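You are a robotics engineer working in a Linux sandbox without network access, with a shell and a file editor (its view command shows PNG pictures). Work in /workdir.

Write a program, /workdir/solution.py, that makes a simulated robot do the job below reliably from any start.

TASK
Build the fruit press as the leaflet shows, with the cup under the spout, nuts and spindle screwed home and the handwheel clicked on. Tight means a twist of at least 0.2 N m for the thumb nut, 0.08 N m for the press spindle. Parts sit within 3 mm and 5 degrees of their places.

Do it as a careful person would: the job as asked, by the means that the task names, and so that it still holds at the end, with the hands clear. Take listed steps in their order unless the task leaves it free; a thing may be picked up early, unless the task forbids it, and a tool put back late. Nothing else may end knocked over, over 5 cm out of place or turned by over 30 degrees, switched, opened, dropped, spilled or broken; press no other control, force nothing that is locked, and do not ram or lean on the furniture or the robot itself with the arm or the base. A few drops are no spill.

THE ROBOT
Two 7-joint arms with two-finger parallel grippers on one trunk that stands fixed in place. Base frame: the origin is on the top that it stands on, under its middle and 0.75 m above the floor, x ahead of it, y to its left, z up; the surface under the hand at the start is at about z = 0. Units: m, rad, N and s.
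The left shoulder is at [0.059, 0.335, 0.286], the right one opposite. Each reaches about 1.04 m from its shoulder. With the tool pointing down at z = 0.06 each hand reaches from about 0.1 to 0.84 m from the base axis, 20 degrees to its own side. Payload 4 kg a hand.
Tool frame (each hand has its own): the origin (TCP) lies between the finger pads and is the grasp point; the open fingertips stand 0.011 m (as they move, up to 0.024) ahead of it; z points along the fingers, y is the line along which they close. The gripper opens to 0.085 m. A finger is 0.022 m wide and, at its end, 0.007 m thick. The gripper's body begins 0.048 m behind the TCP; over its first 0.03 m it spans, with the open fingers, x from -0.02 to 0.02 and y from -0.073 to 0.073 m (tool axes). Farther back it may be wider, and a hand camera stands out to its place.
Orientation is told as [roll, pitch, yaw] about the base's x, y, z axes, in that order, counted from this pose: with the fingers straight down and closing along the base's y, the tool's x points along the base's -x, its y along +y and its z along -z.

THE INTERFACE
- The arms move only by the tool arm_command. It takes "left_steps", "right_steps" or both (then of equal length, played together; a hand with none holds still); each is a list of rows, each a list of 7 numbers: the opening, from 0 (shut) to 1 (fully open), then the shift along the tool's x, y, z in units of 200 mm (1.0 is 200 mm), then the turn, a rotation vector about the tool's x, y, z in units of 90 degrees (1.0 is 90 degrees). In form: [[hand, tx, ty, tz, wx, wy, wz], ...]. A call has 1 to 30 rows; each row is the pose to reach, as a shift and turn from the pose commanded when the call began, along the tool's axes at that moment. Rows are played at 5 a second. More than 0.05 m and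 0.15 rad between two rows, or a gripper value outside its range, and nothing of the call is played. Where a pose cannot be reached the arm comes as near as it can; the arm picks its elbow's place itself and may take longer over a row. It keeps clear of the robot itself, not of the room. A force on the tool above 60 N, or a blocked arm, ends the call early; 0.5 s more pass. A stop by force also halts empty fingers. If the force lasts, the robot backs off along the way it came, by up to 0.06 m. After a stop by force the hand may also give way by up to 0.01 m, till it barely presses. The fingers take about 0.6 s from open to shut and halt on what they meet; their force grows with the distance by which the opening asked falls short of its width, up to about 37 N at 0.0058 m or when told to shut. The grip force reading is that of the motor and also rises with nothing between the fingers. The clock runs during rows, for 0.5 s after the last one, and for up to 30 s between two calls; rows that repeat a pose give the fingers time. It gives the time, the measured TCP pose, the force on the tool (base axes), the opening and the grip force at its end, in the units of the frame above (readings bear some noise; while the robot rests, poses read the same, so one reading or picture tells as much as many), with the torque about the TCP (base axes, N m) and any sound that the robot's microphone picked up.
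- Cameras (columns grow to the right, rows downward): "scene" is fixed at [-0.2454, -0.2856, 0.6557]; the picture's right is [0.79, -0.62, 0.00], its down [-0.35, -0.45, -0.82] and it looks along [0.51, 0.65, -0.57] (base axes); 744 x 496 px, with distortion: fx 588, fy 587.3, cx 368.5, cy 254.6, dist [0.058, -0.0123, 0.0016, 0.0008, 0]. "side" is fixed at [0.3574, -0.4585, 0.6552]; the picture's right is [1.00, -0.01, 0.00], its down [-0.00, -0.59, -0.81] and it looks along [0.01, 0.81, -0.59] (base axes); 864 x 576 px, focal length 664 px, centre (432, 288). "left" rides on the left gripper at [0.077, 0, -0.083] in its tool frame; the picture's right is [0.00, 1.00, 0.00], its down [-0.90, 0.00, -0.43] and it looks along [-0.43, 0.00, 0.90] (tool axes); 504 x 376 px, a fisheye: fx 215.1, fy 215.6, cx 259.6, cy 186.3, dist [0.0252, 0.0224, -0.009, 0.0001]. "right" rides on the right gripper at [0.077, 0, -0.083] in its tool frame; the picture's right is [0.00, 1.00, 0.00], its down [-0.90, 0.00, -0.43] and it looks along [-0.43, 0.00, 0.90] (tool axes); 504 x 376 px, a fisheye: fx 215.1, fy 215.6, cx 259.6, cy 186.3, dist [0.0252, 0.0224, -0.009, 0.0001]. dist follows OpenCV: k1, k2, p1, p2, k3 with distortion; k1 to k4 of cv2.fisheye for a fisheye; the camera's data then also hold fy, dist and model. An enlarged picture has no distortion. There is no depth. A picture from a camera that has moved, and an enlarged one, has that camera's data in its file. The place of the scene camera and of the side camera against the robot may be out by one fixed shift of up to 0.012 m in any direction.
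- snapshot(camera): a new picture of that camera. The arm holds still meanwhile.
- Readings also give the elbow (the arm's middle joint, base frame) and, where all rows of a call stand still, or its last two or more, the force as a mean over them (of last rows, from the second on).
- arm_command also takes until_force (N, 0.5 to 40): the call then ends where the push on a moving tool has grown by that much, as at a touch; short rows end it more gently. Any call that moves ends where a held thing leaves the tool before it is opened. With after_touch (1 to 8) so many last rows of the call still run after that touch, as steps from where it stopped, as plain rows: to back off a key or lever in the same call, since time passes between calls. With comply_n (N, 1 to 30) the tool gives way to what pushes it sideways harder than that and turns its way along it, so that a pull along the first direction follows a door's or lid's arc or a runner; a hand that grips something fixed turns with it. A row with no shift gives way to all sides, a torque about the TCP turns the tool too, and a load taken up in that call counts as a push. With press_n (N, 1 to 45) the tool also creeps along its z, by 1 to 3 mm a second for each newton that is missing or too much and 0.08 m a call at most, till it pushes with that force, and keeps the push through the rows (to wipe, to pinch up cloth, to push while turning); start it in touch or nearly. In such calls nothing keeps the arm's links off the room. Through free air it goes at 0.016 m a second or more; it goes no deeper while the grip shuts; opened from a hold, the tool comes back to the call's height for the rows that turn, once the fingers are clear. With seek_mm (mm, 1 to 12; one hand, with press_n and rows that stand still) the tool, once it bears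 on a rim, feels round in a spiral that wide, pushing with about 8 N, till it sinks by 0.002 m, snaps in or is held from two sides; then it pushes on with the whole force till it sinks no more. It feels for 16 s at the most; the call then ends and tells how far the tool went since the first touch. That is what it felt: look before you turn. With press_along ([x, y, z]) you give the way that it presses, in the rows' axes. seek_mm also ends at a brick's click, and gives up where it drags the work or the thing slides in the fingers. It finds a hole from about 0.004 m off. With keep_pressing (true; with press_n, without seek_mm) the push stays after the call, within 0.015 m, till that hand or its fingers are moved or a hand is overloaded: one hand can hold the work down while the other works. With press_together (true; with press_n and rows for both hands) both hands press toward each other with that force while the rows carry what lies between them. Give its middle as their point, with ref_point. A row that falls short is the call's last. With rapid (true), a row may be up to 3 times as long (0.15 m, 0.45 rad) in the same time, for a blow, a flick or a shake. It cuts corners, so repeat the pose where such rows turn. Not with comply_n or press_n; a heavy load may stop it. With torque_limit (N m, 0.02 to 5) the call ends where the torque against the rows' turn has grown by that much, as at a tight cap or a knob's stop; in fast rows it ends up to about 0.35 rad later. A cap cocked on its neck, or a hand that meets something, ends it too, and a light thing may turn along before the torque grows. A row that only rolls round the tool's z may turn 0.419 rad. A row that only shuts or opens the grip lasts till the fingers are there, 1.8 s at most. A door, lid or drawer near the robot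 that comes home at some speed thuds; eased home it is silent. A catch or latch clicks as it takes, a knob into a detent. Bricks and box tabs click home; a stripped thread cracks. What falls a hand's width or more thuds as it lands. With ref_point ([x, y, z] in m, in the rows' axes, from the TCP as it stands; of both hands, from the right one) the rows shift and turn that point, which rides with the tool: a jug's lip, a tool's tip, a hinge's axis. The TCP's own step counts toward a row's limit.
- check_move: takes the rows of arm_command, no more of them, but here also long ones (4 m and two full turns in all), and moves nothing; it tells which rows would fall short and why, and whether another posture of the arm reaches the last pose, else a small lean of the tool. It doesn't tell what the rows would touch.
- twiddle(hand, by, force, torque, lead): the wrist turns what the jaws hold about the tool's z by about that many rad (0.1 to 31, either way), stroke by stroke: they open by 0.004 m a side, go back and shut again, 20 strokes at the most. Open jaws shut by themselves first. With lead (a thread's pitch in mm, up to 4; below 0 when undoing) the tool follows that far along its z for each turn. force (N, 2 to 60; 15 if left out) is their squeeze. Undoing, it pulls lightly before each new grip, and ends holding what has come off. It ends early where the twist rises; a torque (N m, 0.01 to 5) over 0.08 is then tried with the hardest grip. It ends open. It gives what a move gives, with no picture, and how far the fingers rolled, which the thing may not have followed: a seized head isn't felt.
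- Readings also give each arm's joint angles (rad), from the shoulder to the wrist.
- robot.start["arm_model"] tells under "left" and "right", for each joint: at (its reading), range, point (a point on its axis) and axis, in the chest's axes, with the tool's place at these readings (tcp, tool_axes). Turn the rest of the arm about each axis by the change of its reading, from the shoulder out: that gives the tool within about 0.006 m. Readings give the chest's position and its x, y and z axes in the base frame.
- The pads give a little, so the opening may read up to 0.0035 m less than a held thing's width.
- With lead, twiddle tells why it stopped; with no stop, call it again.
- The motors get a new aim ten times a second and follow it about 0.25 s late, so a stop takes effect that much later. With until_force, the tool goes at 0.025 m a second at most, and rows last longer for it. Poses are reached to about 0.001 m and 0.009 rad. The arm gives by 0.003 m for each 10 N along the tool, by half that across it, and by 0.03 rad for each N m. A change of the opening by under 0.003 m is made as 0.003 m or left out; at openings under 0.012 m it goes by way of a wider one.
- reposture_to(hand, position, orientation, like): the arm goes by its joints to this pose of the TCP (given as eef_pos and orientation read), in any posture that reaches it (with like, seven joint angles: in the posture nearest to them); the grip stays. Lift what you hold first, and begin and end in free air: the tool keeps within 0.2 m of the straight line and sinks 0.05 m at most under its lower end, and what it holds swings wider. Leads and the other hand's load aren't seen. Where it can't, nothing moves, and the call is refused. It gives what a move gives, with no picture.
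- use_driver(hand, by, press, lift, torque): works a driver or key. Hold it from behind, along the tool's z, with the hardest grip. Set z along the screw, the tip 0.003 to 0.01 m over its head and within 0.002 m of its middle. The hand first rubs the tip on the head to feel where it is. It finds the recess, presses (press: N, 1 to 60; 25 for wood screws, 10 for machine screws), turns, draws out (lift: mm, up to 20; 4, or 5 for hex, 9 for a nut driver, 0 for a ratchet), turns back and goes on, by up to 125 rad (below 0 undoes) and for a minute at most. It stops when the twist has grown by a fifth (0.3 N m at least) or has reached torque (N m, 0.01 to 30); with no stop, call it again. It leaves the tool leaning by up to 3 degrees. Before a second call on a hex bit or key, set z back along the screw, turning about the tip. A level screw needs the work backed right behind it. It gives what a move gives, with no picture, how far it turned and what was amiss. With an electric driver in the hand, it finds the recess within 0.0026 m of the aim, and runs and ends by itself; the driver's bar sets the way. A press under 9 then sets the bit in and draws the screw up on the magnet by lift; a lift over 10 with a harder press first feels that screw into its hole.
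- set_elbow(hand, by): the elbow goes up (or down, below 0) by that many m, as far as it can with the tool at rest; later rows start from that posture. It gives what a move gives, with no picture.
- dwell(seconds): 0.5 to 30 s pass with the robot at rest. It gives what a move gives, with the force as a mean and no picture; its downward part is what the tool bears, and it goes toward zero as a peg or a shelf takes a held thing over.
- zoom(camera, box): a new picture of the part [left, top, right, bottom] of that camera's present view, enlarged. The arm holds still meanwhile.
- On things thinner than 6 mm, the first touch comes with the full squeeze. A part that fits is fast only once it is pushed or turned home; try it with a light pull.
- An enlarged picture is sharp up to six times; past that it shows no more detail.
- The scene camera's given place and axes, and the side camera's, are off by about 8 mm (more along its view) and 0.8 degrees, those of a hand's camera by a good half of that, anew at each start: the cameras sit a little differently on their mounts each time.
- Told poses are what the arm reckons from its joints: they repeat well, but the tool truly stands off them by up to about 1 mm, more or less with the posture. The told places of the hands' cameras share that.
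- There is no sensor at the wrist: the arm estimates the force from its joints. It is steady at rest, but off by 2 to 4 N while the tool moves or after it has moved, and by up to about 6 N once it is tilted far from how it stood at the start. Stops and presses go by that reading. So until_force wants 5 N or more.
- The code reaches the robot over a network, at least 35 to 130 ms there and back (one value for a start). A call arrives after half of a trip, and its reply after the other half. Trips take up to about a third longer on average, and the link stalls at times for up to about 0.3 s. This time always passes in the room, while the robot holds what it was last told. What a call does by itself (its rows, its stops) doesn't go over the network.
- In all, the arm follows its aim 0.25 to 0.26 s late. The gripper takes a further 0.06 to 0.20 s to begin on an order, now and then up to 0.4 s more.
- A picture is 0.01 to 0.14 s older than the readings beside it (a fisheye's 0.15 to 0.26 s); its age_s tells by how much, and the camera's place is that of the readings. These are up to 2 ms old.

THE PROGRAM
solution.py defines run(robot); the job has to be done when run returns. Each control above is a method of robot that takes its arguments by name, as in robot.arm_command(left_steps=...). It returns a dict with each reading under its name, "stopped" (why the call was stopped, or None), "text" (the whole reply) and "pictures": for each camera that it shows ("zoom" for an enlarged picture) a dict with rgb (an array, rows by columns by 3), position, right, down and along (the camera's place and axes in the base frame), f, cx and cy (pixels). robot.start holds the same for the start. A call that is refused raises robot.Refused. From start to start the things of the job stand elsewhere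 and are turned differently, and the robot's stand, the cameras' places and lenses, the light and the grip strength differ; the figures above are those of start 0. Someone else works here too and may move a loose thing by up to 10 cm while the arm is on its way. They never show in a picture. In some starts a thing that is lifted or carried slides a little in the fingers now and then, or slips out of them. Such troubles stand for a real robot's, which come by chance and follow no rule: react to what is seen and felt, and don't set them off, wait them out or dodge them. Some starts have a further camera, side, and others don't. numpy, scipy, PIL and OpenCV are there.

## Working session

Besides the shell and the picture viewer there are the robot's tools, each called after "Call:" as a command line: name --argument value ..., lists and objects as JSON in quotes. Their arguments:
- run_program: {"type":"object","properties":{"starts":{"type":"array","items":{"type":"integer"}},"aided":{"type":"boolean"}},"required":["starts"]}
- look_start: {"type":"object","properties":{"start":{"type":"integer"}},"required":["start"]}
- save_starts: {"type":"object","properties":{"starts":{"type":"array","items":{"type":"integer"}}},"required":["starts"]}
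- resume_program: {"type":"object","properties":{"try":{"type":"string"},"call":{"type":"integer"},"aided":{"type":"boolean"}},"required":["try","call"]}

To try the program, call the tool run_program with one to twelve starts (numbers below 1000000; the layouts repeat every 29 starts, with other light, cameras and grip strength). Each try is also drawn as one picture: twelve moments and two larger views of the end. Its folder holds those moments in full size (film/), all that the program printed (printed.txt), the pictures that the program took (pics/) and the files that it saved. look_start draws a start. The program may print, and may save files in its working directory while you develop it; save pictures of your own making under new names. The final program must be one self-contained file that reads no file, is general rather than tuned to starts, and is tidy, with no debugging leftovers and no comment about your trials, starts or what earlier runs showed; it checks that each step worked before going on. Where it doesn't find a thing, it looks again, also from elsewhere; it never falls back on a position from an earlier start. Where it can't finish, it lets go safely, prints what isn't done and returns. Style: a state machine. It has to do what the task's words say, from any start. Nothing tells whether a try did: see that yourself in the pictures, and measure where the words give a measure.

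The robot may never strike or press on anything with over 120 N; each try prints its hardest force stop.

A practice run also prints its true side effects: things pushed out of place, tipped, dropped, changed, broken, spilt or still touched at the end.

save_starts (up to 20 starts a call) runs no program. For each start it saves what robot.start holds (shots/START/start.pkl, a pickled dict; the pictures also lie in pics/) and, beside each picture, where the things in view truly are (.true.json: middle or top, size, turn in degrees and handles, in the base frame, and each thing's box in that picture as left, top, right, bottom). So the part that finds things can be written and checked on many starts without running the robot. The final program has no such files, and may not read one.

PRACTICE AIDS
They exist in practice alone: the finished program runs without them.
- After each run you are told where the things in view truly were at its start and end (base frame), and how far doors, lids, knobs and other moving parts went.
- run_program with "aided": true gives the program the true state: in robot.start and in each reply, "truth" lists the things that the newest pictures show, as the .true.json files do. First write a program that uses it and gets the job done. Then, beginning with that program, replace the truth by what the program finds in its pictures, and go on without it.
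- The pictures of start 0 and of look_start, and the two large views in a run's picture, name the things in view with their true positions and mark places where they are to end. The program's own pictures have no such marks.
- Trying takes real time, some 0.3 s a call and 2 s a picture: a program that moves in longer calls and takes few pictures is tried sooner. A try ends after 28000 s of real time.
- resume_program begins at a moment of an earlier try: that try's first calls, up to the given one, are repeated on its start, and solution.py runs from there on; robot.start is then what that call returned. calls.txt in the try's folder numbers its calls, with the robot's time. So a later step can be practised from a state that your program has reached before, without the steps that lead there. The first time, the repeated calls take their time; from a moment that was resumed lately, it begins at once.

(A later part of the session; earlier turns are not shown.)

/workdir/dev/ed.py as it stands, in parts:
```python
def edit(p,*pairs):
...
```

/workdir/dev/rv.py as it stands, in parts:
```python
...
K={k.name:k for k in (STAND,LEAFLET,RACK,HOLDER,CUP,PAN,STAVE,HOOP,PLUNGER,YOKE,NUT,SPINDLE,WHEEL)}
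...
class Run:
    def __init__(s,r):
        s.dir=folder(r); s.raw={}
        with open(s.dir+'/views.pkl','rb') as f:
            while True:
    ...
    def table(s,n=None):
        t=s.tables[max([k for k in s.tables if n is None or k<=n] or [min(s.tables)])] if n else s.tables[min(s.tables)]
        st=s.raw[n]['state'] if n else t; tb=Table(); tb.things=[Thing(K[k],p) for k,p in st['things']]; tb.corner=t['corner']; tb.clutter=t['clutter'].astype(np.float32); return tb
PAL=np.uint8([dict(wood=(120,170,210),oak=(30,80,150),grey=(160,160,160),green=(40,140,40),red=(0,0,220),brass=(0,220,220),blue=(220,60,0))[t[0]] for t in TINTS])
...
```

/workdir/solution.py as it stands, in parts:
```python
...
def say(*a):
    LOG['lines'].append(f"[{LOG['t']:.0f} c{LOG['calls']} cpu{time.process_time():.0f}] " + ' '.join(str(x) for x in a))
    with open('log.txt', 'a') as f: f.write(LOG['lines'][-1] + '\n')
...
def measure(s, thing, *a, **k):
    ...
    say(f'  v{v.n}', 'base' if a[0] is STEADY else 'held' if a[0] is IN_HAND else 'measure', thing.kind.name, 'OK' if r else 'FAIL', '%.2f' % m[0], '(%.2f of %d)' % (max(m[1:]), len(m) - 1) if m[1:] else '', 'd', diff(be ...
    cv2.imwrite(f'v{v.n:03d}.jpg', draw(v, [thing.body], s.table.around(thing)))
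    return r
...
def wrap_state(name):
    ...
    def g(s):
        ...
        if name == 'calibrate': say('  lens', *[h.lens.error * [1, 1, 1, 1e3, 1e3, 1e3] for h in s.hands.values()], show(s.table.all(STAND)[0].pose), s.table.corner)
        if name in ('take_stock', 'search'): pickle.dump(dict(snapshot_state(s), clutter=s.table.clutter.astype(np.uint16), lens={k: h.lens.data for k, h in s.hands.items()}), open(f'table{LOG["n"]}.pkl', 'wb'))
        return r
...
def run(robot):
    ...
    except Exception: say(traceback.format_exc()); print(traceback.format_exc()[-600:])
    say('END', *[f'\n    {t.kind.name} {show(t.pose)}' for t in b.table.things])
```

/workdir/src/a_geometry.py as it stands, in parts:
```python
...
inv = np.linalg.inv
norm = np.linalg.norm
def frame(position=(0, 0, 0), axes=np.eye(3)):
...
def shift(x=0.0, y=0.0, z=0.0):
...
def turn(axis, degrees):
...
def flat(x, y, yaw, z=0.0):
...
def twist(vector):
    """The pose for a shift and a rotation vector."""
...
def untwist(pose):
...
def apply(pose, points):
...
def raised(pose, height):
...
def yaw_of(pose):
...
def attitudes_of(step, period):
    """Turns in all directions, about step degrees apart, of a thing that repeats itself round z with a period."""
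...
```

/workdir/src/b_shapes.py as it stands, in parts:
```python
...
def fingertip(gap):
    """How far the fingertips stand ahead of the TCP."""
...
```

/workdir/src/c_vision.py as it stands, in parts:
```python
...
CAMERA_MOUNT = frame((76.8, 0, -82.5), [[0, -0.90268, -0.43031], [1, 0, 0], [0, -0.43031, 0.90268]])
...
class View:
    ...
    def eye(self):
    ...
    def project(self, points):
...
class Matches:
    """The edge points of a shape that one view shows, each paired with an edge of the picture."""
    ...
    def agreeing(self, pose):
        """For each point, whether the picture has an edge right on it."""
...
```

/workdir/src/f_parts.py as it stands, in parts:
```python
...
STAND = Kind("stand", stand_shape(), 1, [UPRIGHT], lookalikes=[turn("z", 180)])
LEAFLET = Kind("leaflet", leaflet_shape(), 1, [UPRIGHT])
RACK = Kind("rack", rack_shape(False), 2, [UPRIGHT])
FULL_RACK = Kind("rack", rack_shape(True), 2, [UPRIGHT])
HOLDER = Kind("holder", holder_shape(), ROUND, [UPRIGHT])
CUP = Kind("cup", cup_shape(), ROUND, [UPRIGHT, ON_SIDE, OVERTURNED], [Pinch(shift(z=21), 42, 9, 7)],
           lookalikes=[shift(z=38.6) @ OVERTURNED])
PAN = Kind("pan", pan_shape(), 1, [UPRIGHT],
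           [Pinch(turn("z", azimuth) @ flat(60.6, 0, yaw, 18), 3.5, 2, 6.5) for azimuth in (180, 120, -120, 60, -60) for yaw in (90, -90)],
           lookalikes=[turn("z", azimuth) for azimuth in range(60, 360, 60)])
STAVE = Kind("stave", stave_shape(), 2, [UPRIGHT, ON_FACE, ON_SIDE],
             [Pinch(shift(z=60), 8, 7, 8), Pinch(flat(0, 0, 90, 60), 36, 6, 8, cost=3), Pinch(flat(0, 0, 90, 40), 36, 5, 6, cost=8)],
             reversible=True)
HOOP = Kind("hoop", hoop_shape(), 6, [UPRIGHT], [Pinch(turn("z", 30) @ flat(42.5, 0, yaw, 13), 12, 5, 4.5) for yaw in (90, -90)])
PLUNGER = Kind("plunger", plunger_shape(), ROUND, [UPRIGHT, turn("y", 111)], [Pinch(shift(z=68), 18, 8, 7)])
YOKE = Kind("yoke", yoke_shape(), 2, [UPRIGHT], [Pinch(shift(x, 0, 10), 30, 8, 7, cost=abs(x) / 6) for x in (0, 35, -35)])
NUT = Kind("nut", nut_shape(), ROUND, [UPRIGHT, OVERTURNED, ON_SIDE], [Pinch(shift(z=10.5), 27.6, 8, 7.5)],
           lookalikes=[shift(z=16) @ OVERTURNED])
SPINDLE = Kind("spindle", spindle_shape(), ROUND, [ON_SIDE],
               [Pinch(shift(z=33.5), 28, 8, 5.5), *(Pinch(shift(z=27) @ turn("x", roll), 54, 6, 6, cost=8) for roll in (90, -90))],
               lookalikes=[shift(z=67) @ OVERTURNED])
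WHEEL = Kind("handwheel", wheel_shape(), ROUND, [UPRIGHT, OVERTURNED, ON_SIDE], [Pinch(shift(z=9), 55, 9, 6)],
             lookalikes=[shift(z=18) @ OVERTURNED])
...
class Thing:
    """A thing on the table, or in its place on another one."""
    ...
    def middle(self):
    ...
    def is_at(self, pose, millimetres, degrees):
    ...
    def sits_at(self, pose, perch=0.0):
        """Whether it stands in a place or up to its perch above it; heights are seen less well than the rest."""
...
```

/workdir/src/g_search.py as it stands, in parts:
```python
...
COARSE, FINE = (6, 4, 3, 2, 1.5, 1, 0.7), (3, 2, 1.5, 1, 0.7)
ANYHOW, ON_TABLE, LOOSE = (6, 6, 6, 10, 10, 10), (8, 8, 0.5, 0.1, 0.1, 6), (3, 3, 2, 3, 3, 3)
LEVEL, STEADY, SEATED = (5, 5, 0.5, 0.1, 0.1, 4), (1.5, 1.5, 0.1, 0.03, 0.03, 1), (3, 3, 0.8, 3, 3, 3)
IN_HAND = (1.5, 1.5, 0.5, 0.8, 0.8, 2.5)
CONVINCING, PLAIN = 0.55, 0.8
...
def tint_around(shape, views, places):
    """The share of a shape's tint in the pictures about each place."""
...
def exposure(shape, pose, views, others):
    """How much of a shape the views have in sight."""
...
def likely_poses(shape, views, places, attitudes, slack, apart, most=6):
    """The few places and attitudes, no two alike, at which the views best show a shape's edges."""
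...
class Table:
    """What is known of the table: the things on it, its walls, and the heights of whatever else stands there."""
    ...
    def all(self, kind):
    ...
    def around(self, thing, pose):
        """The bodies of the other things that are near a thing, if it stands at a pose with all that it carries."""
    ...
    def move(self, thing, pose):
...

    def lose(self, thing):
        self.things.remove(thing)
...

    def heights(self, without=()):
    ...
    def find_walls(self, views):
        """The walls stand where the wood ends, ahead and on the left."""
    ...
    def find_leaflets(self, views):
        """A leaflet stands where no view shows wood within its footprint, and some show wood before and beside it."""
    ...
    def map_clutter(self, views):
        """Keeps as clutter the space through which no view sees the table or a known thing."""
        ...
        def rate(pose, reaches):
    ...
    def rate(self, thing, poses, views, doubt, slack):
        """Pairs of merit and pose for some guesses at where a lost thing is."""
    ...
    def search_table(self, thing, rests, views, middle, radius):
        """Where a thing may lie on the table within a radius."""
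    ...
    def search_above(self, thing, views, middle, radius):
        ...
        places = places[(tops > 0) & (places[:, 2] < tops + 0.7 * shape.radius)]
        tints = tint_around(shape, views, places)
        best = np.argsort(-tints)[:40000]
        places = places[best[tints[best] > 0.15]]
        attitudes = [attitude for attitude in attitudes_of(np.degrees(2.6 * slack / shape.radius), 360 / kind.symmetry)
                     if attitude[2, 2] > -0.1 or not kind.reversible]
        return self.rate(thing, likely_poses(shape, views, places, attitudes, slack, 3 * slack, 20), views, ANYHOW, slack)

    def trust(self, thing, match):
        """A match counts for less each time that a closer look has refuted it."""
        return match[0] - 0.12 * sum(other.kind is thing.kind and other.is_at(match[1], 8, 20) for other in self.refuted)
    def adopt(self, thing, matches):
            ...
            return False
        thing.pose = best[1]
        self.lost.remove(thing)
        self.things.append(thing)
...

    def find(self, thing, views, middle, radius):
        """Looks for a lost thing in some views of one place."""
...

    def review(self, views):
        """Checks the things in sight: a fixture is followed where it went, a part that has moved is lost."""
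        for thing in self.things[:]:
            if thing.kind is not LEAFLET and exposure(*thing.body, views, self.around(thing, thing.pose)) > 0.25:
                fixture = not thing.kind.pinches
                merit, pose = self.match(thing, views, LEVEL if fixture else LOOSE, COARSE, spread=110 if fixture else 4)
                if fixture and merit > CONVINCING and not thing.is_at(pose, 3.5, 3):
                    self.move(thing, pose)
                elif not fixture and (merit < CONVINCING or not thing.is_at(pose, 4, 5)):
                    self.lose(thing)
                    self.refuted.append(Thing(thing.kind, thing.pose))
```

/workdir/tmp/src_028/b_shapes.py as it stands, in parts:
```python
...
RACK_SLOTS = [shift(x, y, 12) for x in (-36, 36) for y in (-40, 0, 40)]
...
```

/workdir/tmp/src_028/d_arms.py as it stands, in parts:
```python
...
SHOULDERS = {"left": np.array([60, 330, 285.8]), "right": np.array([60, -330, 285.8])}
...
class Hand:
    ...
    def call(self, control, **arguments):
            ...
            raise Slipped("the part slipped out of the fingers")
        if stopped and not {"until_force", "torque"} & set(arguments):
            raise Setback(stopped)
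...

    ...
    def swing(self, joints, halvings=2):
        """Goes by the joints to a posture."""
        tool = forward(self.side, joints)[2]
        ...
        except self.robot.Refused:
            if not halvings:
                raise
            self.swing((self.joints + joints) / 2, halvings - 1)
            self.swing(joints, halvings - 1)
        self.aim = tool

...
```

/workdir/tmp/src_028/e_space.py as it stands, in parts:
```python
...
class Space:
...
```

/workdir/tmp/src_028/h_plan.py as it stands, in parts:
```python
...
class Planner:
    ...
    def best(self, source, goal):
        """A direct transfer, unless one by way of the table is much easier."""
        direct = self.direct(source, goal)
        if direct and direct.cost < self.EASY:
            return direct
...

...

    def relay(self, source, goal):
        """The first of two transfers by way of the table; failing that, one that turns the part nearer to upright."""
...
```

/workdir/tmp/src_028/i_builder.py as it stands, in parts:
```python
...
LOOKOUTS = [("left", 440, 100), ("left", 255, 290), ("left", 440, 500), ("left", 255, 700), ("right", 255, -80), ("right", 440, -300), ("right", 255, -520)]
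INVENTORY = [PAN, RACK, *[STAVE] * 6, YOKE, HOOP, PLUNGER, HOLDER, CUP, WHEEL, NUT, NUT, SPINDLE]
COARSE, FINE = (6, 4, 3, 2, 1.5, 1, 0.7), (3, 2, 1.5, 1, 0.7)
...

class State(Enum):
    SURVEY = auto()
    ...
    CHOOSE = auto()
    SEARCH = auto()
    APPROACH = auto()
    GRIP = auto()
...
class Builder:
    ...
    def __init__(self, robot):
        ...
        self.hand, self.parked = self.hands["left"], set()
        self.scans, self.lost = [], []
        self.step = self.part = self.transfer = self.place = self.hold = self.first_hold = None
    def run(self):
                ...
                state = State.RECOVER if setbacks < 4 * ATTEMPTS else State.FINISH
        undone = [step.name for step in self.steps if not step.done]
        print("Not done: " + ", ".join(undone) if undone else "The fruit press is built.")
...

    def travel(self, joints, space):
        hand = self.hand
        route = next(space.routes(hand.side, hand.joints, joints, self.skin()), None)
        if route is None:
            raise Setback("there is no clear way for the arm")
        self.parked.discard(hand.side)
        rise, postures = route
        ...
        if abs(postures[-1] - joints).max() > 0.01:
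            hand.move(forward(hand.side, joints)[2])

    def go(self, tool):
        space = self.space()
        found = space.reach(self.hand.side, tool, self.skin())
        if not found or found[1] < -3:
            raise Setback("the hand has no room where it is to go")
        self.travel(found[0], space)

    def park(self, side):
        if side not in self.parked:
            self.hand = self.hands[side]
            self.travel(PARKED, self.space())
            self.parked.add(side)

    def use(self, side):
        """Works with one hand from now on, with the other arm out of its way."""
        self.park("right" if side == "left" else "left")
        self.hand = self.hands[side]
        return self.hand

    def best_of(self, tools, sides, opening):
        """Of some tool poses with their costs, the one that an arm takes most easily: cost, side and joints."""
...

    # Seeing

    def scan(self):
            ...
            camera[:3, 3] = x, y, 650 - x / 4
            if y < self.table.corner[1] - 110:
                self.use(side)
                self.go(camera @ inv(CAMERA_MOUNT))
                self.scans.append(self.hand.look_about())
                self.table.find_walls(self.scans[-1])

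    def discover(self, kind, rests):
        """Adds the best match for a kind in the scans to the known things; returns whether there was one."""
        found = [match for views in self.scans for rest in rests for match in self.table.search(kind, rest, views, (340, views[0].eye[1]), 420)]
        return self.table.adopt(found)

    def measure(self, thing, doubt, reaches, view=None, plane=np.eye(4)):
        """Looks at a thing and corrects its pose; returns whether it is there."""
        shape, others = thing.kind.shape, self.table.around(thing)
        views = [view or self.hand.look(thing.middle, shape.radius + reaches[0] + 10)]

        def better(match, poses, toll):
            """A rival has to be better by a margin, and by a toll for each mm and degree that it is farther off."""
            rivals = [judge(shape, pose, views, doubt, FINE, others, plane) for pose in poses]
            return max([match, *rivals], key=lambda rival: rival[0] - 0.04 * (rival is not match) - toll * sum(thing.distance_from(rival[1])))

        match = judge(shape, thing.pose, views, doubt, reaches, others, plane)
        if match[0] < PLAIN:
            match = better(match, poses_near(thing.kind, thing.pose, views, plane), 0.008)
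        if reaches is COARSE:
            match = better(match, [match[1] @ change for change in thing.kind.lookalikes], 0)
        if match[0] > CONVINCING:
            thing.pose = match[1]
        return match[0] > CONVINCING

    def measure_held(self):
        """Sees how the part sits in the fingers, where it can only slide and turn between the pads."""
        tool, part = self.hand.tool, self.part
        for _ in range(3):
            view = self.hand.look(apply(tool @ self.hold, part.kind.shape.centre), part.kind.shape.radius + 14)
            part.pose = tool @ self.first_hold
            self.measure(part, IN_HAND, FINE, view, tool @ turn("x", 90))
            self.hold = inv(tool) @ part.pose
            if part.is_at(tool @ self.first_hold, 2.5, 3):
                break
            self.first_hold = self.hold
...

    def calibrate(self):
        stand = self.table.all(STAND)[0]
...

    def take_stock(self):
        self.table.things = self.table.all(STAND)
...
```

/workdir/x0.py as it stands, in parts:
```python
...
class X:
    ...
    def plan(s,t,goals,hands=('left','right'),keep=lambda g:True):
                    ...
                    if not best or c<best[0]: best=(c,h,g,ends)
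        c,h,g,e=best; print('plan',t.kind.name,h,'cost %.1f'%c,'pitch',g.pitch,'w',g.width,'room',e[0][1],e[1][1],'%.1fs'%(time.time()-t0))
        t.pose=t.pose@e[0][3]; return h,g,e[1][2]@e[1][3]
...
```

```bash
cd /workdir/dev; python3 - <<'EOF'
from ed import edit
edit('src/g_search.py',
(('''        tints = tint_around(shape, views, places)
        best''','''        return self.rate(thing, likely_poses(shape, views, places, attitudes, slack, 3'''),'''        attitudes = [attitude for attitude in attitudes_of(np.degrees(2.6 * slack / shape.radius), 360 / kind.symmetry)
                     if attitude[2, 2] > -0.1 or not kind.reversible]
        tints = tint_around(shape, views, places)
        best = np.argsort(-tints)[:int(3e7 / len(attitudes))]
        places = places[best[tints[best] > 0.15]]
'''),
(('''        thing.pose = best[1]
        self.lost.remove''','    def find(self'),'''        self.put(thing, best[1])
        blots, count = ndimage.label(self.clutter)
        covered = ndimage.mean(ndimage.maximum_filter(height_map([thing.body]) > 0, 21), blots, range(count + 1))
        self.clutter[(covered > 0.7)[blots]] = 0
        return True

'''),
('''    def lose(self, thing):''','''    def put(self, thing, pose, on=None):
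        self.lost.remove(thing)
        self.things.append(thing)
        thing.pose, thing.on = pose, on

    def lose(self, thing):'''),
(('    def review(self, views',None),'''    def review(self, views):
        """Checks the things in sight. A fixture that has moved takes along what it carries."""
        for thing in self.things[:]:
            if thing.kind is LEAFLET or exposure(*thing.body, views, self.around(thing, thing.pose)) < 0.25:
                continue
            fixture = not thing.kind.pinches
            merit, pose = self.match(thing, views, LEVEL if fixture else LOOSE, COARSE, spread=110 if fixture else 4)
            if merit > CONVINCING and thing.is_at(pose, 4, 5):
                continue
            if fixture:
                self.move(thing, pose if merit > CONVINCING else thing.pose)
            elif merit > PLAIN:
                thing.pose, thing.on = pose, None
            else:
                self.refuted.append(Thing(thing.kind, thing.pose))
                self.lose(thing)
'''))
edit('src/d_arms.py',
('{"until_force", "torque"} & set','{"until_force", "seek_mm", "torque"} & set'),
('''        """Goes by the joints to a posture."""''','''        """Goes by the joints to a posture; a way that the robot refuses is cut up, and a short piece is gone straight."""'''),
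('''            if not halvings:
                raise
            self.swing((self.joints + joints) / 2, halvings - 1)
            self.swing(joints, halvings - 1)
''','''            if halvings:
                self.swing((self.joints + joints) / 2, halvings - 1)
                self.swing(joints, halvings - 1)
            else:
                self.move(tool)
'''))
edit('src/h_plan.py',
('''        """A direct transfer, unless one by way of the table is much easier."""
        direct = self.direct(source, goal)
''','''        """A direct transfer, unless one by way of the table is much easier; without a goal, one to a free spot."""
        if goal is None:
            return self.away(source)
        direct = self.direct(source, goal)
'''),
('''    def relay(self''','''    def away(self, source):
        """A transfer to the nearest free spot that will do, or None."""
        for spot in self.free_spots(source[:3, 3]):
            options = [option for option in (self.direct(source, stop) for stop in self.stops(spot)) if option]
            if options:
                return replace(min(options, key=lambda option: option.cost), final=False)
        return None

    def relay(self'''))
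edit('src/i_builder.py',
(('INVENTORY = ','class State'),'''INVENTORY = [STAND, PAN, FULL_RACK, *[STAVE] * 6, YOKE, HOOP, PLUNGER, HOLDER, CUP, WHEEL, NUT, NUT, SPINDLE]
ATTEMPTS, SEARCHES, SETBACKS = 14, 4, 40


'''),
('''    SEARCH = auto()
''','''    REVIEW = auto()
    SEARCH = auto()
'''),
(('        self.scans, self.lost = [], []','        undone = '),'''        self.scans, self.doubts = [], []
        self.surveyed = self.clicked = False
        self.setbacks = self.searches = self.reviews = 0
        self.stand = self.step = self.part = self.transfer = self.place = self.hold = self.first_hold = None

    def run(self):
        state = State.SURVEY
        while state:
            try:
                state = getattr(self, state.name.lower())()
            except (Setback, self.robot.Refused) as setback:
                print(f"{state.name.lower()}: {setback}")
                self.setbacks += 1
                if state is State.FINISH:
                    break
                if isinstance(setback, Slipped):
                    self.hand.held_width, self.part.pose = None, self.hand.tool @ self.hold
                    self.table.lose(self.part)
                state = State.RECOVER if self.setbacks < SETBACKS else State.FINISH
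'''),
('''        hand = self.hand
        route = next(space.routes(hand.side, hand.joints, joints, self.skin()), None)
        if route is None:
            raise Setback("there is no clear way for the arm")
''','''        """Takes the working arm to a posture; returns whether there is a clear way."""
        hand = self.hand
        route = next(space.routes(hand.side, hand.joints, joints, self.skin()), None)
        if route is None:
            return False
'''),
('def travel(self, joints, space):','def travel(self, joints):'),
('next(space.routes(','next(self.space().routes('),
(('''            hand.move(forward(hand.side, joints)[2])''','    def use(self'),'''            hand.move(forward(hand.side, joints)[2])
        return True

    def reach(self, tool):
        """Takes the working hand to a pose; returns whether it has room there and on the way."""
        found = self.space().reach(self.hand.side, tool, self.skin())
        return bool(found) and found[1] > -3 and self.travel(found[0])

    def go(self, tool):
        if not self.reach(tool):
            raise Setback("the hand has no room where it is to go")

    def park(self, side):
        if side not in self.parked:
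            self.hand = self.hands[side]
            if not self.travel(PARKED):
                raise Setback("there is no clear way for the arm")
            self.parked.add(side)

'''),
(('    def best_of(self','    # Seeing'),'''    def bring(self, tools, sides, opening):
        """Brings a hand, opened as asked, to whichever of some poses with their costs is easiest; returns whether it could.

        tools gives the poses for an arm.
        """
        space, options = self.space(), []
        space.postures = dict.fromkeys(SHOULDERS, PARKED)
        for side in sides:
            for cost, tool in tools(side):
                found = space.reach(side, tool, hand_skin(opening))
                if found and found[1] > 3:
                    options.append((cost + strain(found[0]) - min(found[1], 20) + 2 * (side != self.hand.side), side, found[0]))
        for _, side, joints in sorted(options, key=lambda option: option[0])[:2]:
            self.use(side).set_opening(opening)
            if self.travel(joints):
                return True
        return False

    def face(self, point, yaw, distance, sides, opening=FULL_OPENING):
        """Points a hand's camera at a point from one side; returns whether it could."""
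        tools = []
        for pitch in (0, -12, 12, 24):
            camera = pointing(yaw, pitch) @ CAMERA_MOUNT
            tools.append((abs(pitch) / 6, shift(*point) @ frame(axes=camera[:3, :3]) @ shift(z=-distance) @ inv(CAMERA_MOUNT)))
        return self.bring(lambda side: tools, sides, opening)

'''),
(('''            if y < self.table.corner[1] - 110:''',None),'''            if y < self.table.corner[1] - 110:
                self.use(side).set_opening(FULL_OPENING)
                if self.reach(camera @ inv(CAMERA_MOUNT)):
                    self.scans.append(self.hand.look_about())
                    if not self.surveyed:
                        self.table.find_walls(self.scans[-1])

    def discover(self, thing, rests):
        """Looks for a lost thing in the scans; returns whether it is there."""
        table = self.table
        if not table.adopt(thing, [match for views in self.scans for match in table.search_table(thing, rests, views, (340, views[0].eye[1]), 420)]):
            return False
        if thing.kind is FULL_RACK:
            thing.kind = RACK
            for stave, slot in zip([other for other in table.lost if other.kind is STAVE], RACK_SLOTS):
                table.put(stave, thing.pose @ slot, thing)
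        return True

    def measure(self, thing, doubt, reaches, view=None, **options):
        """Looks at a thing and corrects its pose; returns whether it is there."""
        view = view or self.hand.look(thing.middle, thing.kind.shape.radius + reaches[0] + 10)
        merit, pose = self.table.match(thing, [view], doubt, reaches, **options)
        if merit > CONVINCING:
            self.table.move(thing, pose)
        return merit > CONVINCING

    def measure_held(self):
        """Sees how the part sits in the fingers, where it can only slide and turn between the pads."""
        tool, part = self.hand.tool, self.part
        for _ in range(3):
            view = self.hand.look(apply(tool @ self.hold, part.kind.shape.centre), part.kind.shape.radius + 14)
            part.pose = tool @ self.first_hold
            self.measure(part, IN_HAND, COARSE[1:], view, plane=tool @ turn("x", 90))
            self.hold = inv(tool) @ part.pose
            if part.is_at(tool @ self.first_hold, 2.5, 3):
                break
            self.first_hold = self.hold

    def measure_base(self):
        """Looks at where the step's part is to go; returns whether its base is there."""
        if self.hand.held_width:
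            self.part.pose = self.hand.tool @ self.hold
        place = (self.base.pose @ self.step.place)[:3, 3]
        view = self.hand.look(np.r_[place[:2], (place[2] + self.base.pose[2, 3]) / 2 + 10], self.step.focus)
        return self.measure(self.base, STEADY, FINE, view)

    def doubt(self, point):
        """Has a place looked at from all sides before the work goes on."""
        if all(norm(point[:2] - other[:2]) > 70 for other in self.doubts):
            self.doubts.append(np.r_[point[:2], 90 if norm(point[:2] - self.stand.middle[:2]) < 120 else 25])
        return State.CHOOSE

    # Keeping track

    @property
    def base(self):
        """What the present step's part goes on."""
        return next((step.part for step in self.steps if step.kind is self.step.base), self.stand)

    @property
    def goal(self):
        """Where the held part is to come to rest."""
        return self.base.pose @ self.place if self.transfer.final else self.transfer.goal

    def loose_parts(self):
        placed = [step.part for step in self.steps]
        return [thing for thing in self.table.things if thing.kind.pinches and thing not in placed]

    def next_step(self):
        """The first step that is not done, after taking back those whose part has left its place."""
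        for step in self.steps:
            if step.part and not step.part.on:
                step.part, step.done = None, False
        return next((step for step in self.steps if not step.done), None)

    def complete(self, how):
        step = self.step
        step.done, step.part.pose = True, self.base.pose @ step.place
        print(f"{step.name}: {how}")
        following = self.next_step()
        return self.doubt(self.stand.middle) if following is None or following.kind in (HOOP, YOKE) else State.CHOOSE

    def errands(self, goal):
        """What may be moved for the present step, the most wanted first: parts with their goal, or with None to put them aside."""
        step, loose = self.step, self.loose_parts()
        placed = [other for other in self.steps if other.part]
        on_top = [other.part for other in placed if other.kind is placed[-1].kind and not other.perch]
        if placed and placed[-1].kind is not step.kind and self.steps.index(placed[-1]) > self.steps.index(step):
            return [(part, None) for part in on_top]
        strays = [part for part in loose if not part.on and part.bottom > 6 and norm((part.middle - self.stand.middle)[:2]) < 130]
        wanted = sorted(strays, key=lambda part: -part.middle[2]) or sorted(
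            (part for part in loose if part.kind is step.kind), key=lambda part: (bool(part.on), norm(part.middle - goal[:3, 3])))
        if not wanted:
            return []

        def gap(part):
            points = [wanted[0].middle, goal[:3, 3]] if part in on_top and part.kind is step.kind else [wanted[0].middle]
            return min(norm((part.middle - point)[:2]) for point in points) - part.kind.shape.radius

        in_the_way = sorted((part for part in loose + on_top if part not in wanted and gap(part) < 70), key=gap)
        return [(part, goal if part.kind is step.kind else None) for part in wanted] + [(part, None) for part in in_the_way]

    # The states

    def survey(self):
        table = self.table
        table.things, table.lost = [], [Thing(kind, shift()) for kind in INVENTORY]
        self.stand = table.lost[0]
        for hand in self.hands.values():
            hand.lens.error = np.zeros(6)
        if not self.setbacks:
            table.find_walls([self.hand.look(apply(self.hand.tool @ CAMERA_MOUNT, (0, 0, 100)), 110)])
        self.scan()
        table.find_leaflets(sum(self.scans, []))
        if not self.discover(self.stand, STAND.rests):
            raise Setback("the stand is not to be seen")
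        table.map_clutter(sum(self.scans, []))
        return State.CALIBRATE

    def calibrate(self):
        stand = self.stand
        for side in ("right", "left"):
            hand, views, finger_views = self.use(side), [], []
            for yaw, distance, opening in ((60, 330, 85), (140, 410, 50), (220, 330, 20), (300, 410, 85)):
                if self.face(apply(stand.pose, (15, 0, 60)), bearing(side, stand.pose) + yaw + 25 * self.setbacks, distance, [side], opening):
                    views.append(hand.look(stand.middle, 150))
                hand.set_opening(opening)
                finger_views.append(hand.look(apply(hand.tool, (11, 0, 0)), opening / 2 + 22))
            for _ in range(2):
                pose = calibrate(hand.lens, finger_views, STAND.shape, stand.pose, views)
                if len(views) > 1:
                    _, pose = self.table.match(Thing(STAND, pose), views, LEVEL, FINE, lookalikes=True)
                    stand.pose = flat(*pose[:2, 3], yaw_of(pose))
            if any(judge(STAND, stand.pose, [view], STEADY, FINE, [])[0] < CONVINCING for view in views):
                self.table.refuted.append(stand)
                raise Setback("the stand is not where it seemed")
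        return State.TAKE_STOCK

    def take_stock(self):
        table = self.table
        table.things = [self.stand]
        table.find_leaflets(sum(self.scans, []))
        for thing in table.lost[:]:
            if thing.kind is not STAVE:
                self.discover(thing, thing.kind.rests[:1])
        table.map_clutter(sum(self.scans, []))
        self.surveyed = True
        return State.CHOOSE

    def choose(self):
        if self.doubts:
            return State.REVIEW
        if not any(thing.kind.pinches for thing in self.table.lost):
            self.searches = 0
        elif self.searches < SEARCHES:
            return State.SEARCH
        step = self.step = self.next_step()
        if step is None or step.attempts > ATTEMPTS:
            return State.FINISH
        place = self.base.pose @ step.place
        step.part = step.part or next((part for part in self.loose_parts() if part.kind is step.kind and part.sits_at(place, step.perch)), None)
        step.attempts += 1
        if step.part:
            step.part.on = self.base
            return State.SCREW if step.lead else State.PRESS if step.perch else self.complete("in place")
        for part, goal in self.errands(raised(place, step.perch)):
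            self.transfer = Planner(self.table, part, step.failures).best(part.pose, goal)
            if self.transfer:
                self.part, part.pose, self.place = part, self.transfer.source, inv(self.base.pose) @ self.transfer.goal
                return State.APPROACH
        raise Setback(f"no hand can take the {step.kind.name} to its place")

    def review(self):
        point, views = self.doubts.pop(0), []
        self.reviews += 1
        for yaw in 47 * self.reviews + np.array([0, 120, 240]):
            if any(self.face(point, yaw + change, 400, SHOULDERS) for change in (0, 35, -35)):
                views.append(self.hand.look(point, 190))
        if views:
            self.table.review(views)
            for thing in self.table.lost[:]:
                if thing.kind.pinches:
                    self.table.find(thing, views, point, 210)
        return State.CHOOSE

    def search(self):
        """Looks for the lost parts all over the table, and every other time about the things that hide most."""
        print("looking for the " + ", the ".join(thing.kind.name for thing in self.table.lost))
        self.searches += 1
        if self.searches % 2:
            self.scan()
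            for thing in self.table.lost[:]:
                if thing in self.table.lost:
                    self.discover(thing, thing.kind.rests)
        else:
            for thing in [self.stand, *self.table.all(RACK), *(thing for thing in self.table.lost if thing.middle[0] > 50)]:
                self.doubt(thing.middle)
        return State.CHOOSE

    def approach(self):
        hand, part = self.use(self.transfer.side), self.part
        hand.set_opening(self.transfer.pinch.opening)
        ready = part.pose @ self.transfer.grip @ shift(z=-Planner.BACK_OFF)
        self.go(raised(ready, max(25, 125 - ready[2, 3])))
        if not self.measure(part, LEVEL, COARSE, lookalikes=True):
            raise Setback(f"the {part.kind.name} is not where it was")
        return State.GRIP if part.is_at(self.transfer.source, 6, 8) else State.CHOOSE

    def grip(self):
        hand, part, pinch, grip = self.hand, self.part, self.transfer.pinch, self.transfer.grip
        ready = grip @ shift(z=-Planner.BACK_OFF)
        hand.home_in(part.pose @ ready)
        if not self.measure(part, LEVEL, FINE):
            raise Setback(f"the {part.kind.name} is not where it was")
        if not part.is_at(self.transfer.source, 8, 10):
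            hand.rise(50)
            return State.CHOOSE
        hand.home_in(part.pose @ ready)
        hand.feel(hand.aim @ shift(z=Planner.BACK_OFF))
        if norm(hand.tool[:3, 3] - (part.pose @ grip)[:3, 3]) > 4:
            raise Setback(f"the fingers met something on their way round the {part.kind.name}")
        hand.set_opening(0)
        if not hand.holds(pinch.width):
            hand.set_opening(pinch.opening)
            raise Setback(f"the fingers did not close on the {part.kind.name}")
        hand.held_width, part.on = hand.gap, None
        self.hold = self.first_hold = twist(untwist(inv(hand.tool) @ part.pose @ grip) * (1, 0, 1, 0, 1, 0)) @ inv(grip)
        beside = ndimage.maximum_filter(self.table.heights(without=[part]), 3)[cells_of(apply(part.pose, part.kind.shape.skin))]
        if hand.feel(raised(hand.aim, np.clip(beside.max() - part.bottom + 12, 35, 90)), force=25):
            part.pose = hand.tool @ self.hold
            hand.set_opening(pinch.opening)
            raise Setback(f"the {part.kind.name} is caught")
        return State.CARRY

    def carry(self):
        self.measure_held()
        self.go(raised(self.goal, self.step.hover - self.step.perch + 30 if self.transfer.final else 25) @ inv(self.hold))
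        return State.SEAT if self.transfer.final else State.PUT_DOWN

    def seat(self):
        hand, step = self.hand, self.step
        hover = step.hover - step.perch

        def shortfall():
            return (hand.tool @ self.hold)[2, 3] - self.goal[2, 3] - step.drop

        if not self.measure_base():
            raise Setback(f"the {step.base.name} is not where it was")
        for attempt in range(3):
            self.measure_held()
            hand.home_in(raised(self.goal, hover) @ inv(self.hold))
            self.measure_base()
            self.measure_held()
            hand.home_in(raised(self.goal, hover) @ inv(self.hold))
            hand.feel(raised(hand.aim, (step.drop or -3) - hover), force=8, pace=3)
            if 4 < shortfall() < (hover if attempt else hover - 14):
                hand.play([hand.aim] * 4, press_n=9, seek_mm=4, press_along=(-hand.aim[2, :3]).tolist())
            if shortfall() < 4:
                self.part.pose = raised(hand.tool @ self.hold, -step.drop - shortfall())
                return State.CHECK
            hand.rise(hover - step.drop - shortfall() + 5)
        raise Setback(f"the {step.name} does not go into its place")

    def put_down(self):
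        hand = self.hand
        self.measure_held()
        if not hand.feel(raised(self.goal, 12) @ inv(self.hold)):
            hand.feel(raised(hand.aim, -17), force=6, pace=2.5)
        self.part.pose = self.goal
        return State.CHECK

    def check(self):
        hand, part, final = self.hand, self.part, self.transfer.final
        hand.set_opening(self.transfer.pinch.opening)
        hand.rise(45)
        if self.measure(part, SEATED if final else LEVEL, COARSE) and (not final or part.sits_at(self.goal)):
            return State.CHOOSE
        return self.doubt(part.middle)

    def screw(self):
        step, part = self.step, self.step.part
        pinch = part.kind.pinches[0]
        height = pinch.grip(0, pinch.reach)[2, 3]

        def over(side, lift=0.0):
            """The tool at the end of a stroke."""
            return shift(*part.middle[:2], part.bottom + height + lift) @ pointing(bearing(side, part.pose) + 90)

        if not self.bring(lambda side: [(0, over(side, 45))], SHOULDERS, pinch.opening):
            raise Setback(f"no hand reaches the {step.name}")
        hand, side = self.hand, self.hand.side
        self.measure_base()
        if not self.measure(part, SEATED, FINE):
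            raise Setback(f"the {step.name} is not where it was")
        hand.home_in(over(side, 22))
        self.measure(part, SEATED, FINE)
        hand.home_in(over(side))
        tight = False
        for _ in range(int(2 * step.perch / step.lead) + 8):
            hand.play([over(side) @ turn("z", roll) for roll in (*np.linspace(0, -180, 9), -180)])
            stopped = hand.call("twiddle", hand=side, by=np.pi, lead=step.lead, torque=step.torque)
            hand.opening, tight = hand.gap, stopped and "twist" in hand.reply["stopped"]
            self.measure(part, (0.3, 0.3, 3, 0.3, 0.3, 0.1), FINE)
            if stopped:
                break
        hand.rise(45)
        self.measure_base()
        if not (self.measure(part, LOOSE, FINE) and tight and part.sits_at(self.base.pose @ step.place)):
            raise Setback(f"the {step.name} is not home and tight")
        return self.complete("screwed home")

    def press(self):
        step, part = self.step, self.step.part
        cap = apply(part.pose, (0, 0, 18 + fingertip(0)))
        if not self.bring(lambda side: [(0, shift(*cap) @ shift(z=35) @ pointing(yaw)) for yaw in range(0, 360, 30)], SHOULDERS, 0):
            raise Setback(f"no hand reaches the {step.name}")
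        hand = self.hand
        hand.home_in(frame(cap + (0, 0, 8), hand.aim[:3, :3]))
        hand.feel(raised(hand.aim, -14), force=8, pace=3)
        hand.play([hand.aim] * 12, press_n=min(27 + 3 * step.attempts, 45))
        self.clicked |= bool(hand.reply.get("heard"))
        hand.rise(40)
        hand.set_opening(FULL_OPENING)
        self.measure_base()
        place = self.base.pose @ step.place
        if not (self.measure(part, LOOSE, FINE) and part.sits_at(place) and (self.clicked or part.is_at(place, 1.2, 5))):
            raise Setback(f"the {step.name} has not clicked on")
        return self.complete("clicked on")

    def recover(self):
        """Backs off, puts a held part aside, and has the place of the setback looked at."""
        hand = self.hand
        hand.rise(min(40, 450 - hand.tool[2, 3]) if hand.tool[2, 3] < 440 else 0)
        if not self.surveyed:
            return State.SURVEY
        self.doubt(hand.tool[:3, 3] if hand.held_width or not self.part else self.part.middle)
        if self.transfer:
            self.step.failures.append(self.transfer)
        if not hand.held_width:
            return State.CHOOSE
        spot = Planner(self.table, self.part).aside(self.transfer, self.hold, hand.tool[:3, 3])
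        self.transfer = replace(self.transfer, goal=self.transfer.source if spot is None else spot, final=False)
        return State.CARRY

    def finish(self):
        hand = self.hand
        if hand.held_width:
            hand.feel(raised(hand.aim, -hand.tool[2, 3]), force=6)
            hand.set_opening(self.transfer.pinch.opening)
            hand.rise(50)
        for side in (hand.side, *SHOULDERS):
            self.park(side)
        return None
'''),
('''        hand.rise(min(40, 450 - hand.tool[2, 3]) if hand.tool[2, 3] < 440 else 0)
''','''        if hand.tool[2, 3] < 300:
            hand.rise(40)
'''))
EOF
cd ..; cat > x2.py <<'EOF'


# ---- development logging (not part of the final program)
import pickle, time, os, sys, traceback, warnings
warnings.filterwarnings('ignore', 'Gimbal')
np.set_printoptions(precision=1, suppress=True, linewidth=220)
LOG = dict(n=0, t=0.0, b=None, calls=0, merits=[])
def say(*a):
    with open('log.txt', 'a') as f: f.write(f"[{LOG['t']:.0f} c{LOG['calls']} cpu{time.process_time():.0f}] " + ' '.join(str(x) for x in a) + '\n')
def show(T): return np.r_[T[:3, 3], np.degrees(Rotation.from_matrix(T[:3, :3]).as_euler('xyz'))]
def diff(A, B):
    d = untwist(inv(A) @ B); return np.r_[d[:3], np.degrees(d[3:])]
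def pack(v): return dict(tool=v.tool, gap=v.gap, focal=v.focal, middle=v.middle, side=v.side, png=cv2.imencode('.jpg', v.rgb, [1, 96, cv2.IMWRITE_JPEG_SAMPLING_FACTOR, cv2.IMWRITE_JPEG_SAMPLING_FACTOR_444])[1])
def draw(v, items, others=(), reach=1):
    im = np.ascontiguousarray(v.rgb[..., ::-1]).copy()
    for shape, pose in items:
        m = Matches(v, shape, pose, reach, [*others, v.gripper]); ok = m.agreeing(pose)
        for u, k in zip(v.project(apply(pose, m.points)), ok): cv2.circle(im, tuple(int(a) for a in np.round(u * 16)), 14, (0, 255, 0) if k else (255, 0, 255), -1, cv2.LINE_AA, 4)
    return im
def snapshot_state(b):
    T = b.table.things
    return dict(things=[(t.kind.name, t.pose) for t in T], on=[T.index(t.on) if t.on in T else None for t in T], lost=[(t.kind.name, t.pose) for t in b.table.lost],
                corner=b.table.corner, err={s: h.lens.error.copy() for s, h in b.hands.items()}, done=[s.done for s in b.steps],
                joints={s: h.joints for s, h in b.hands.items()}, t=LOG['t'], calls=LOG['calls'])
class Spy:
    def __init__(s, robot): s.r = robot; s.start = robot.start; s.Refused = robot.Refused
    def __getattr__(s, name):
        def call(**k):
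            LOG['calls'] += 1
            try: r = getattr(s.r, name)(**k)
            except s.r.Refused as e: say('  REFUSED', name, str(e)[:200], np.round(LOG['b'].hand.joints, 2).tolist(), np.round(k.get('like', 0), 2).tolist()); raise
            LOG['t'] = r.get('time_s', LOG['t'])
            if 'truth' in r and name == 'zoom': LOG['truth'] = r['truth']
            if 'seek_mm' in k: say('  SEEK')
            if r.get('stopped') or r.get('heard'): say('  stop', name, (r.get('stopped') or '')[:110], 'heard', r.get('heard'))
            return r
        return call
_zoom = Hand.zoom
def zoom(s, box):
    v = _zoom(s, box); v.side = s.side; v.n = LOG['n'] = LOG['n'] + 1; LOG['last'] = v
    with open('views.pkl', 'ab') as f: pickle.dump(dict(pack(v), n=v.n, state=snapshot_state(LOG['b']), truth=LOG.pop('truth', None)), f)
    return v
Hand.zoom = zoom
_match = Table.match
def match(s, thing, views, doubt, *a, **k):
    LOG['merits'] = []; r = _match(s, thing, views, doubt, *a, **k); v = views[-1]; m = LOG['merits']
    what = 'many' if len(views) > 1 else 'base' if doubt is STEADY else 'held' if doubt is IN_HAND else 'measure'
    say(f'  v{v.n}', what, thing.kind.name, 'OK' if r[0] > CONVINCING else 'FAIL', '%.2f' % r[0], '(%.2f %.2f of %d)' % (m[0], max(m[1:]), len(m) - 1) if m[1:] else '', 'd', diff(thing.pose, r[1]), '->', show(r[1]))
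    if len(views) == 1: cv2.imwrite(f'v{v.n:03d}.jpg', draw(v, [(thing.kind.shape, r[1])], s.around(thing, r[1])))
    return r
Table.match = match
_judge = judge
def judge(*a, **k):
    r = _judge(*a, **k); LOG['merits'].append(r[0]); return r
_adopt = Table.adopt
def adopt(s, thing, matches):
    r = _adopt(s, thing, matches); m = sorted(matches, key=lambda m: -m[0])
    say('  adopt', r, thing.kind.name, *(('%.2f' % m[0][0], show(m[0][1]), 'next', ['%.2f' % k for k, p in m if norm(p[:3, 3] - m[0][1][:3, 3]) > 15][:2]) if m else ()))
    return r
Table.adopt = adopt
_review = Table.review
def review(s, views): say('  views', [v.n for v in views]); return _review(s, views)
Table.review = review
def wrap_state(name):
    f = getattr(Builder, name)
    def g(s):
        say(name.upper(), s.step.name if s.step else '', s.hand.side, s.doubts[0] if name == 'review' else '')
        try: r = f(s)
        except Exception as e: say('  EXC', type(e).__name__, e); raise
        if name == 'choose' and r is State.APPROACH:
            t = s.transfer; lean = lambda P: round(np.degrees(np.arccos(min(1, -(P @ t.grip)[2, 2]))))
            say('  plan', s.step.name.replace(' ', '_'), s.part.kind.name, t.side, 'cost %.1f' % t.cost, 'w', t.pinch.width, 'lean', lean(t.source), lean(t.goal), '' if t.final else 'RELAY', show(t.source), show(t.goal))
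        if name == 'calibrate': say('  lens', *[h.lens.error * [1, 1, 1, 1e3, 1e3, 1e3] for h in s.hands.values()], show(s.stand.pose), s.table.corner, np.round(LOG['merits'][-4:], 2).tolist())
        if name in ('take_stock', 'search'): pickle.dump(dict(snapshot_state(s), clutter=s.table.clutter.astype(np.uint16), lens={k: h.lens.data for k, h in s.hands.items()}), open(f'table{LOG["n"]}.pkl', 'wb'))
        return r
    setattr(Builder, name, g)
for _s in State: wrap_state(_s.name.lower())
def run(robot):
    b = LOG['b'] = Builder(Spy(robot))
    try: b.run()
    except Exception: say(traceback.format_exc()); print(traceback.format_exc()[-600:])
    say('END', *[f'\n    {t.kind.name} {show(t.pose)}' for t in b.table.things])
EOF
cat > x3.py <<'EOF'

# ---- development: quiet prints, and parts let go on purpose during the swing to practise the recovery
DROP, MOST = float(open('/workdir/tmp/drop.txt').read().split()[0]) if False else DROP_RATE, DROP_MOST
RNG = np.random.default_rng()
_print = print
def print(*a): say('  print', *a); (_print(*a) if 'ot done' in a[0] or 'built' in a[0] or 'Traceback' in a[0] or 'Error' in a[0] else None)
_travel = Builder.travel
def travel(s, joints):
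    hand = s.hand
    if hand.held_width and LOG.setdefault('drops', 0) < MOST and s.part.kind.name in DROP_KINDS and RNG.random() < DROP * (0.4 if s.part.kind is STAVE else 1):
        route = next(s.space().routes(hand.side, hand.joints, joints, s.skin()), None)
        if route:
            LOG['drops'] += 1; s.parked.discard(hand.side)
            if route[0]: hand.move(raised(hand.aim, route[0]), settle=0)
            path = [hand.joints, *route[1]]; lengths = np.r_[0, np.cumsum([norm(forward(hand.side, a)[2][:3, 3] - forward(hand.side, b)[2][:3, 3]) + 1 for a, b in zip(path, path[1:])])]
            share = RNG.uniform(*DROP_SPAN); at = share * lengths[-1]
            for a, b, l0, l1 in zip(path, path[1:], lengths, lengths[1:]):
                if l0 < at:
                    end = a + (b - a) * min((at - l0) / (l1 - l0), 1); pieces = int((abs(end - a) / 0.9).max()) + 1
                    for k in range(1, pieces + 1): hand.swing(a + (end - a) * k / pieces)
            say('  INJECT', s.part.kind.name, '%.2f' % share, show(hand.tool @ s.hold))
            for o in (min(hand.gap + 22, 85), 0): r = s.robot.arm_command(**{f'{hand.side}_steps': [[o / 85, 0, 0, 0, 0, 0, 0]] * 4})
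            hand.read(r); raise Slipped('injected')
    return _travel(s, joints)
Builder.travel = travel
EOF
sed -i "s/^DROP, MOST = .*/DROP, MOST, DROP_SPAN, DROP_KINDS = 0.25, 4, (0.03, 1.0), 'cup pan stave hoop plunger yoke nut spindle handwheel'/" x3.py; python3 build.py x2.py x3.py; python3 -c "import solution"; python3 - <<'EOF'
import re
s=open('/workdir/dev/rv.py').read()
s=s.replace("tb.corner=t['corner'];","tb.corner=t['corner']; tb.lost=[Thing(K[k],p) for k,p in st.get('lost',[])]; [setattr(a,'on',tb.things[i]) for a,i in zip(tb.things,st.get('on',[])) if i is not None];")
open('/workdir/dev/rv.py','w').write(s)
EOF
```

```text
1993 lines
```

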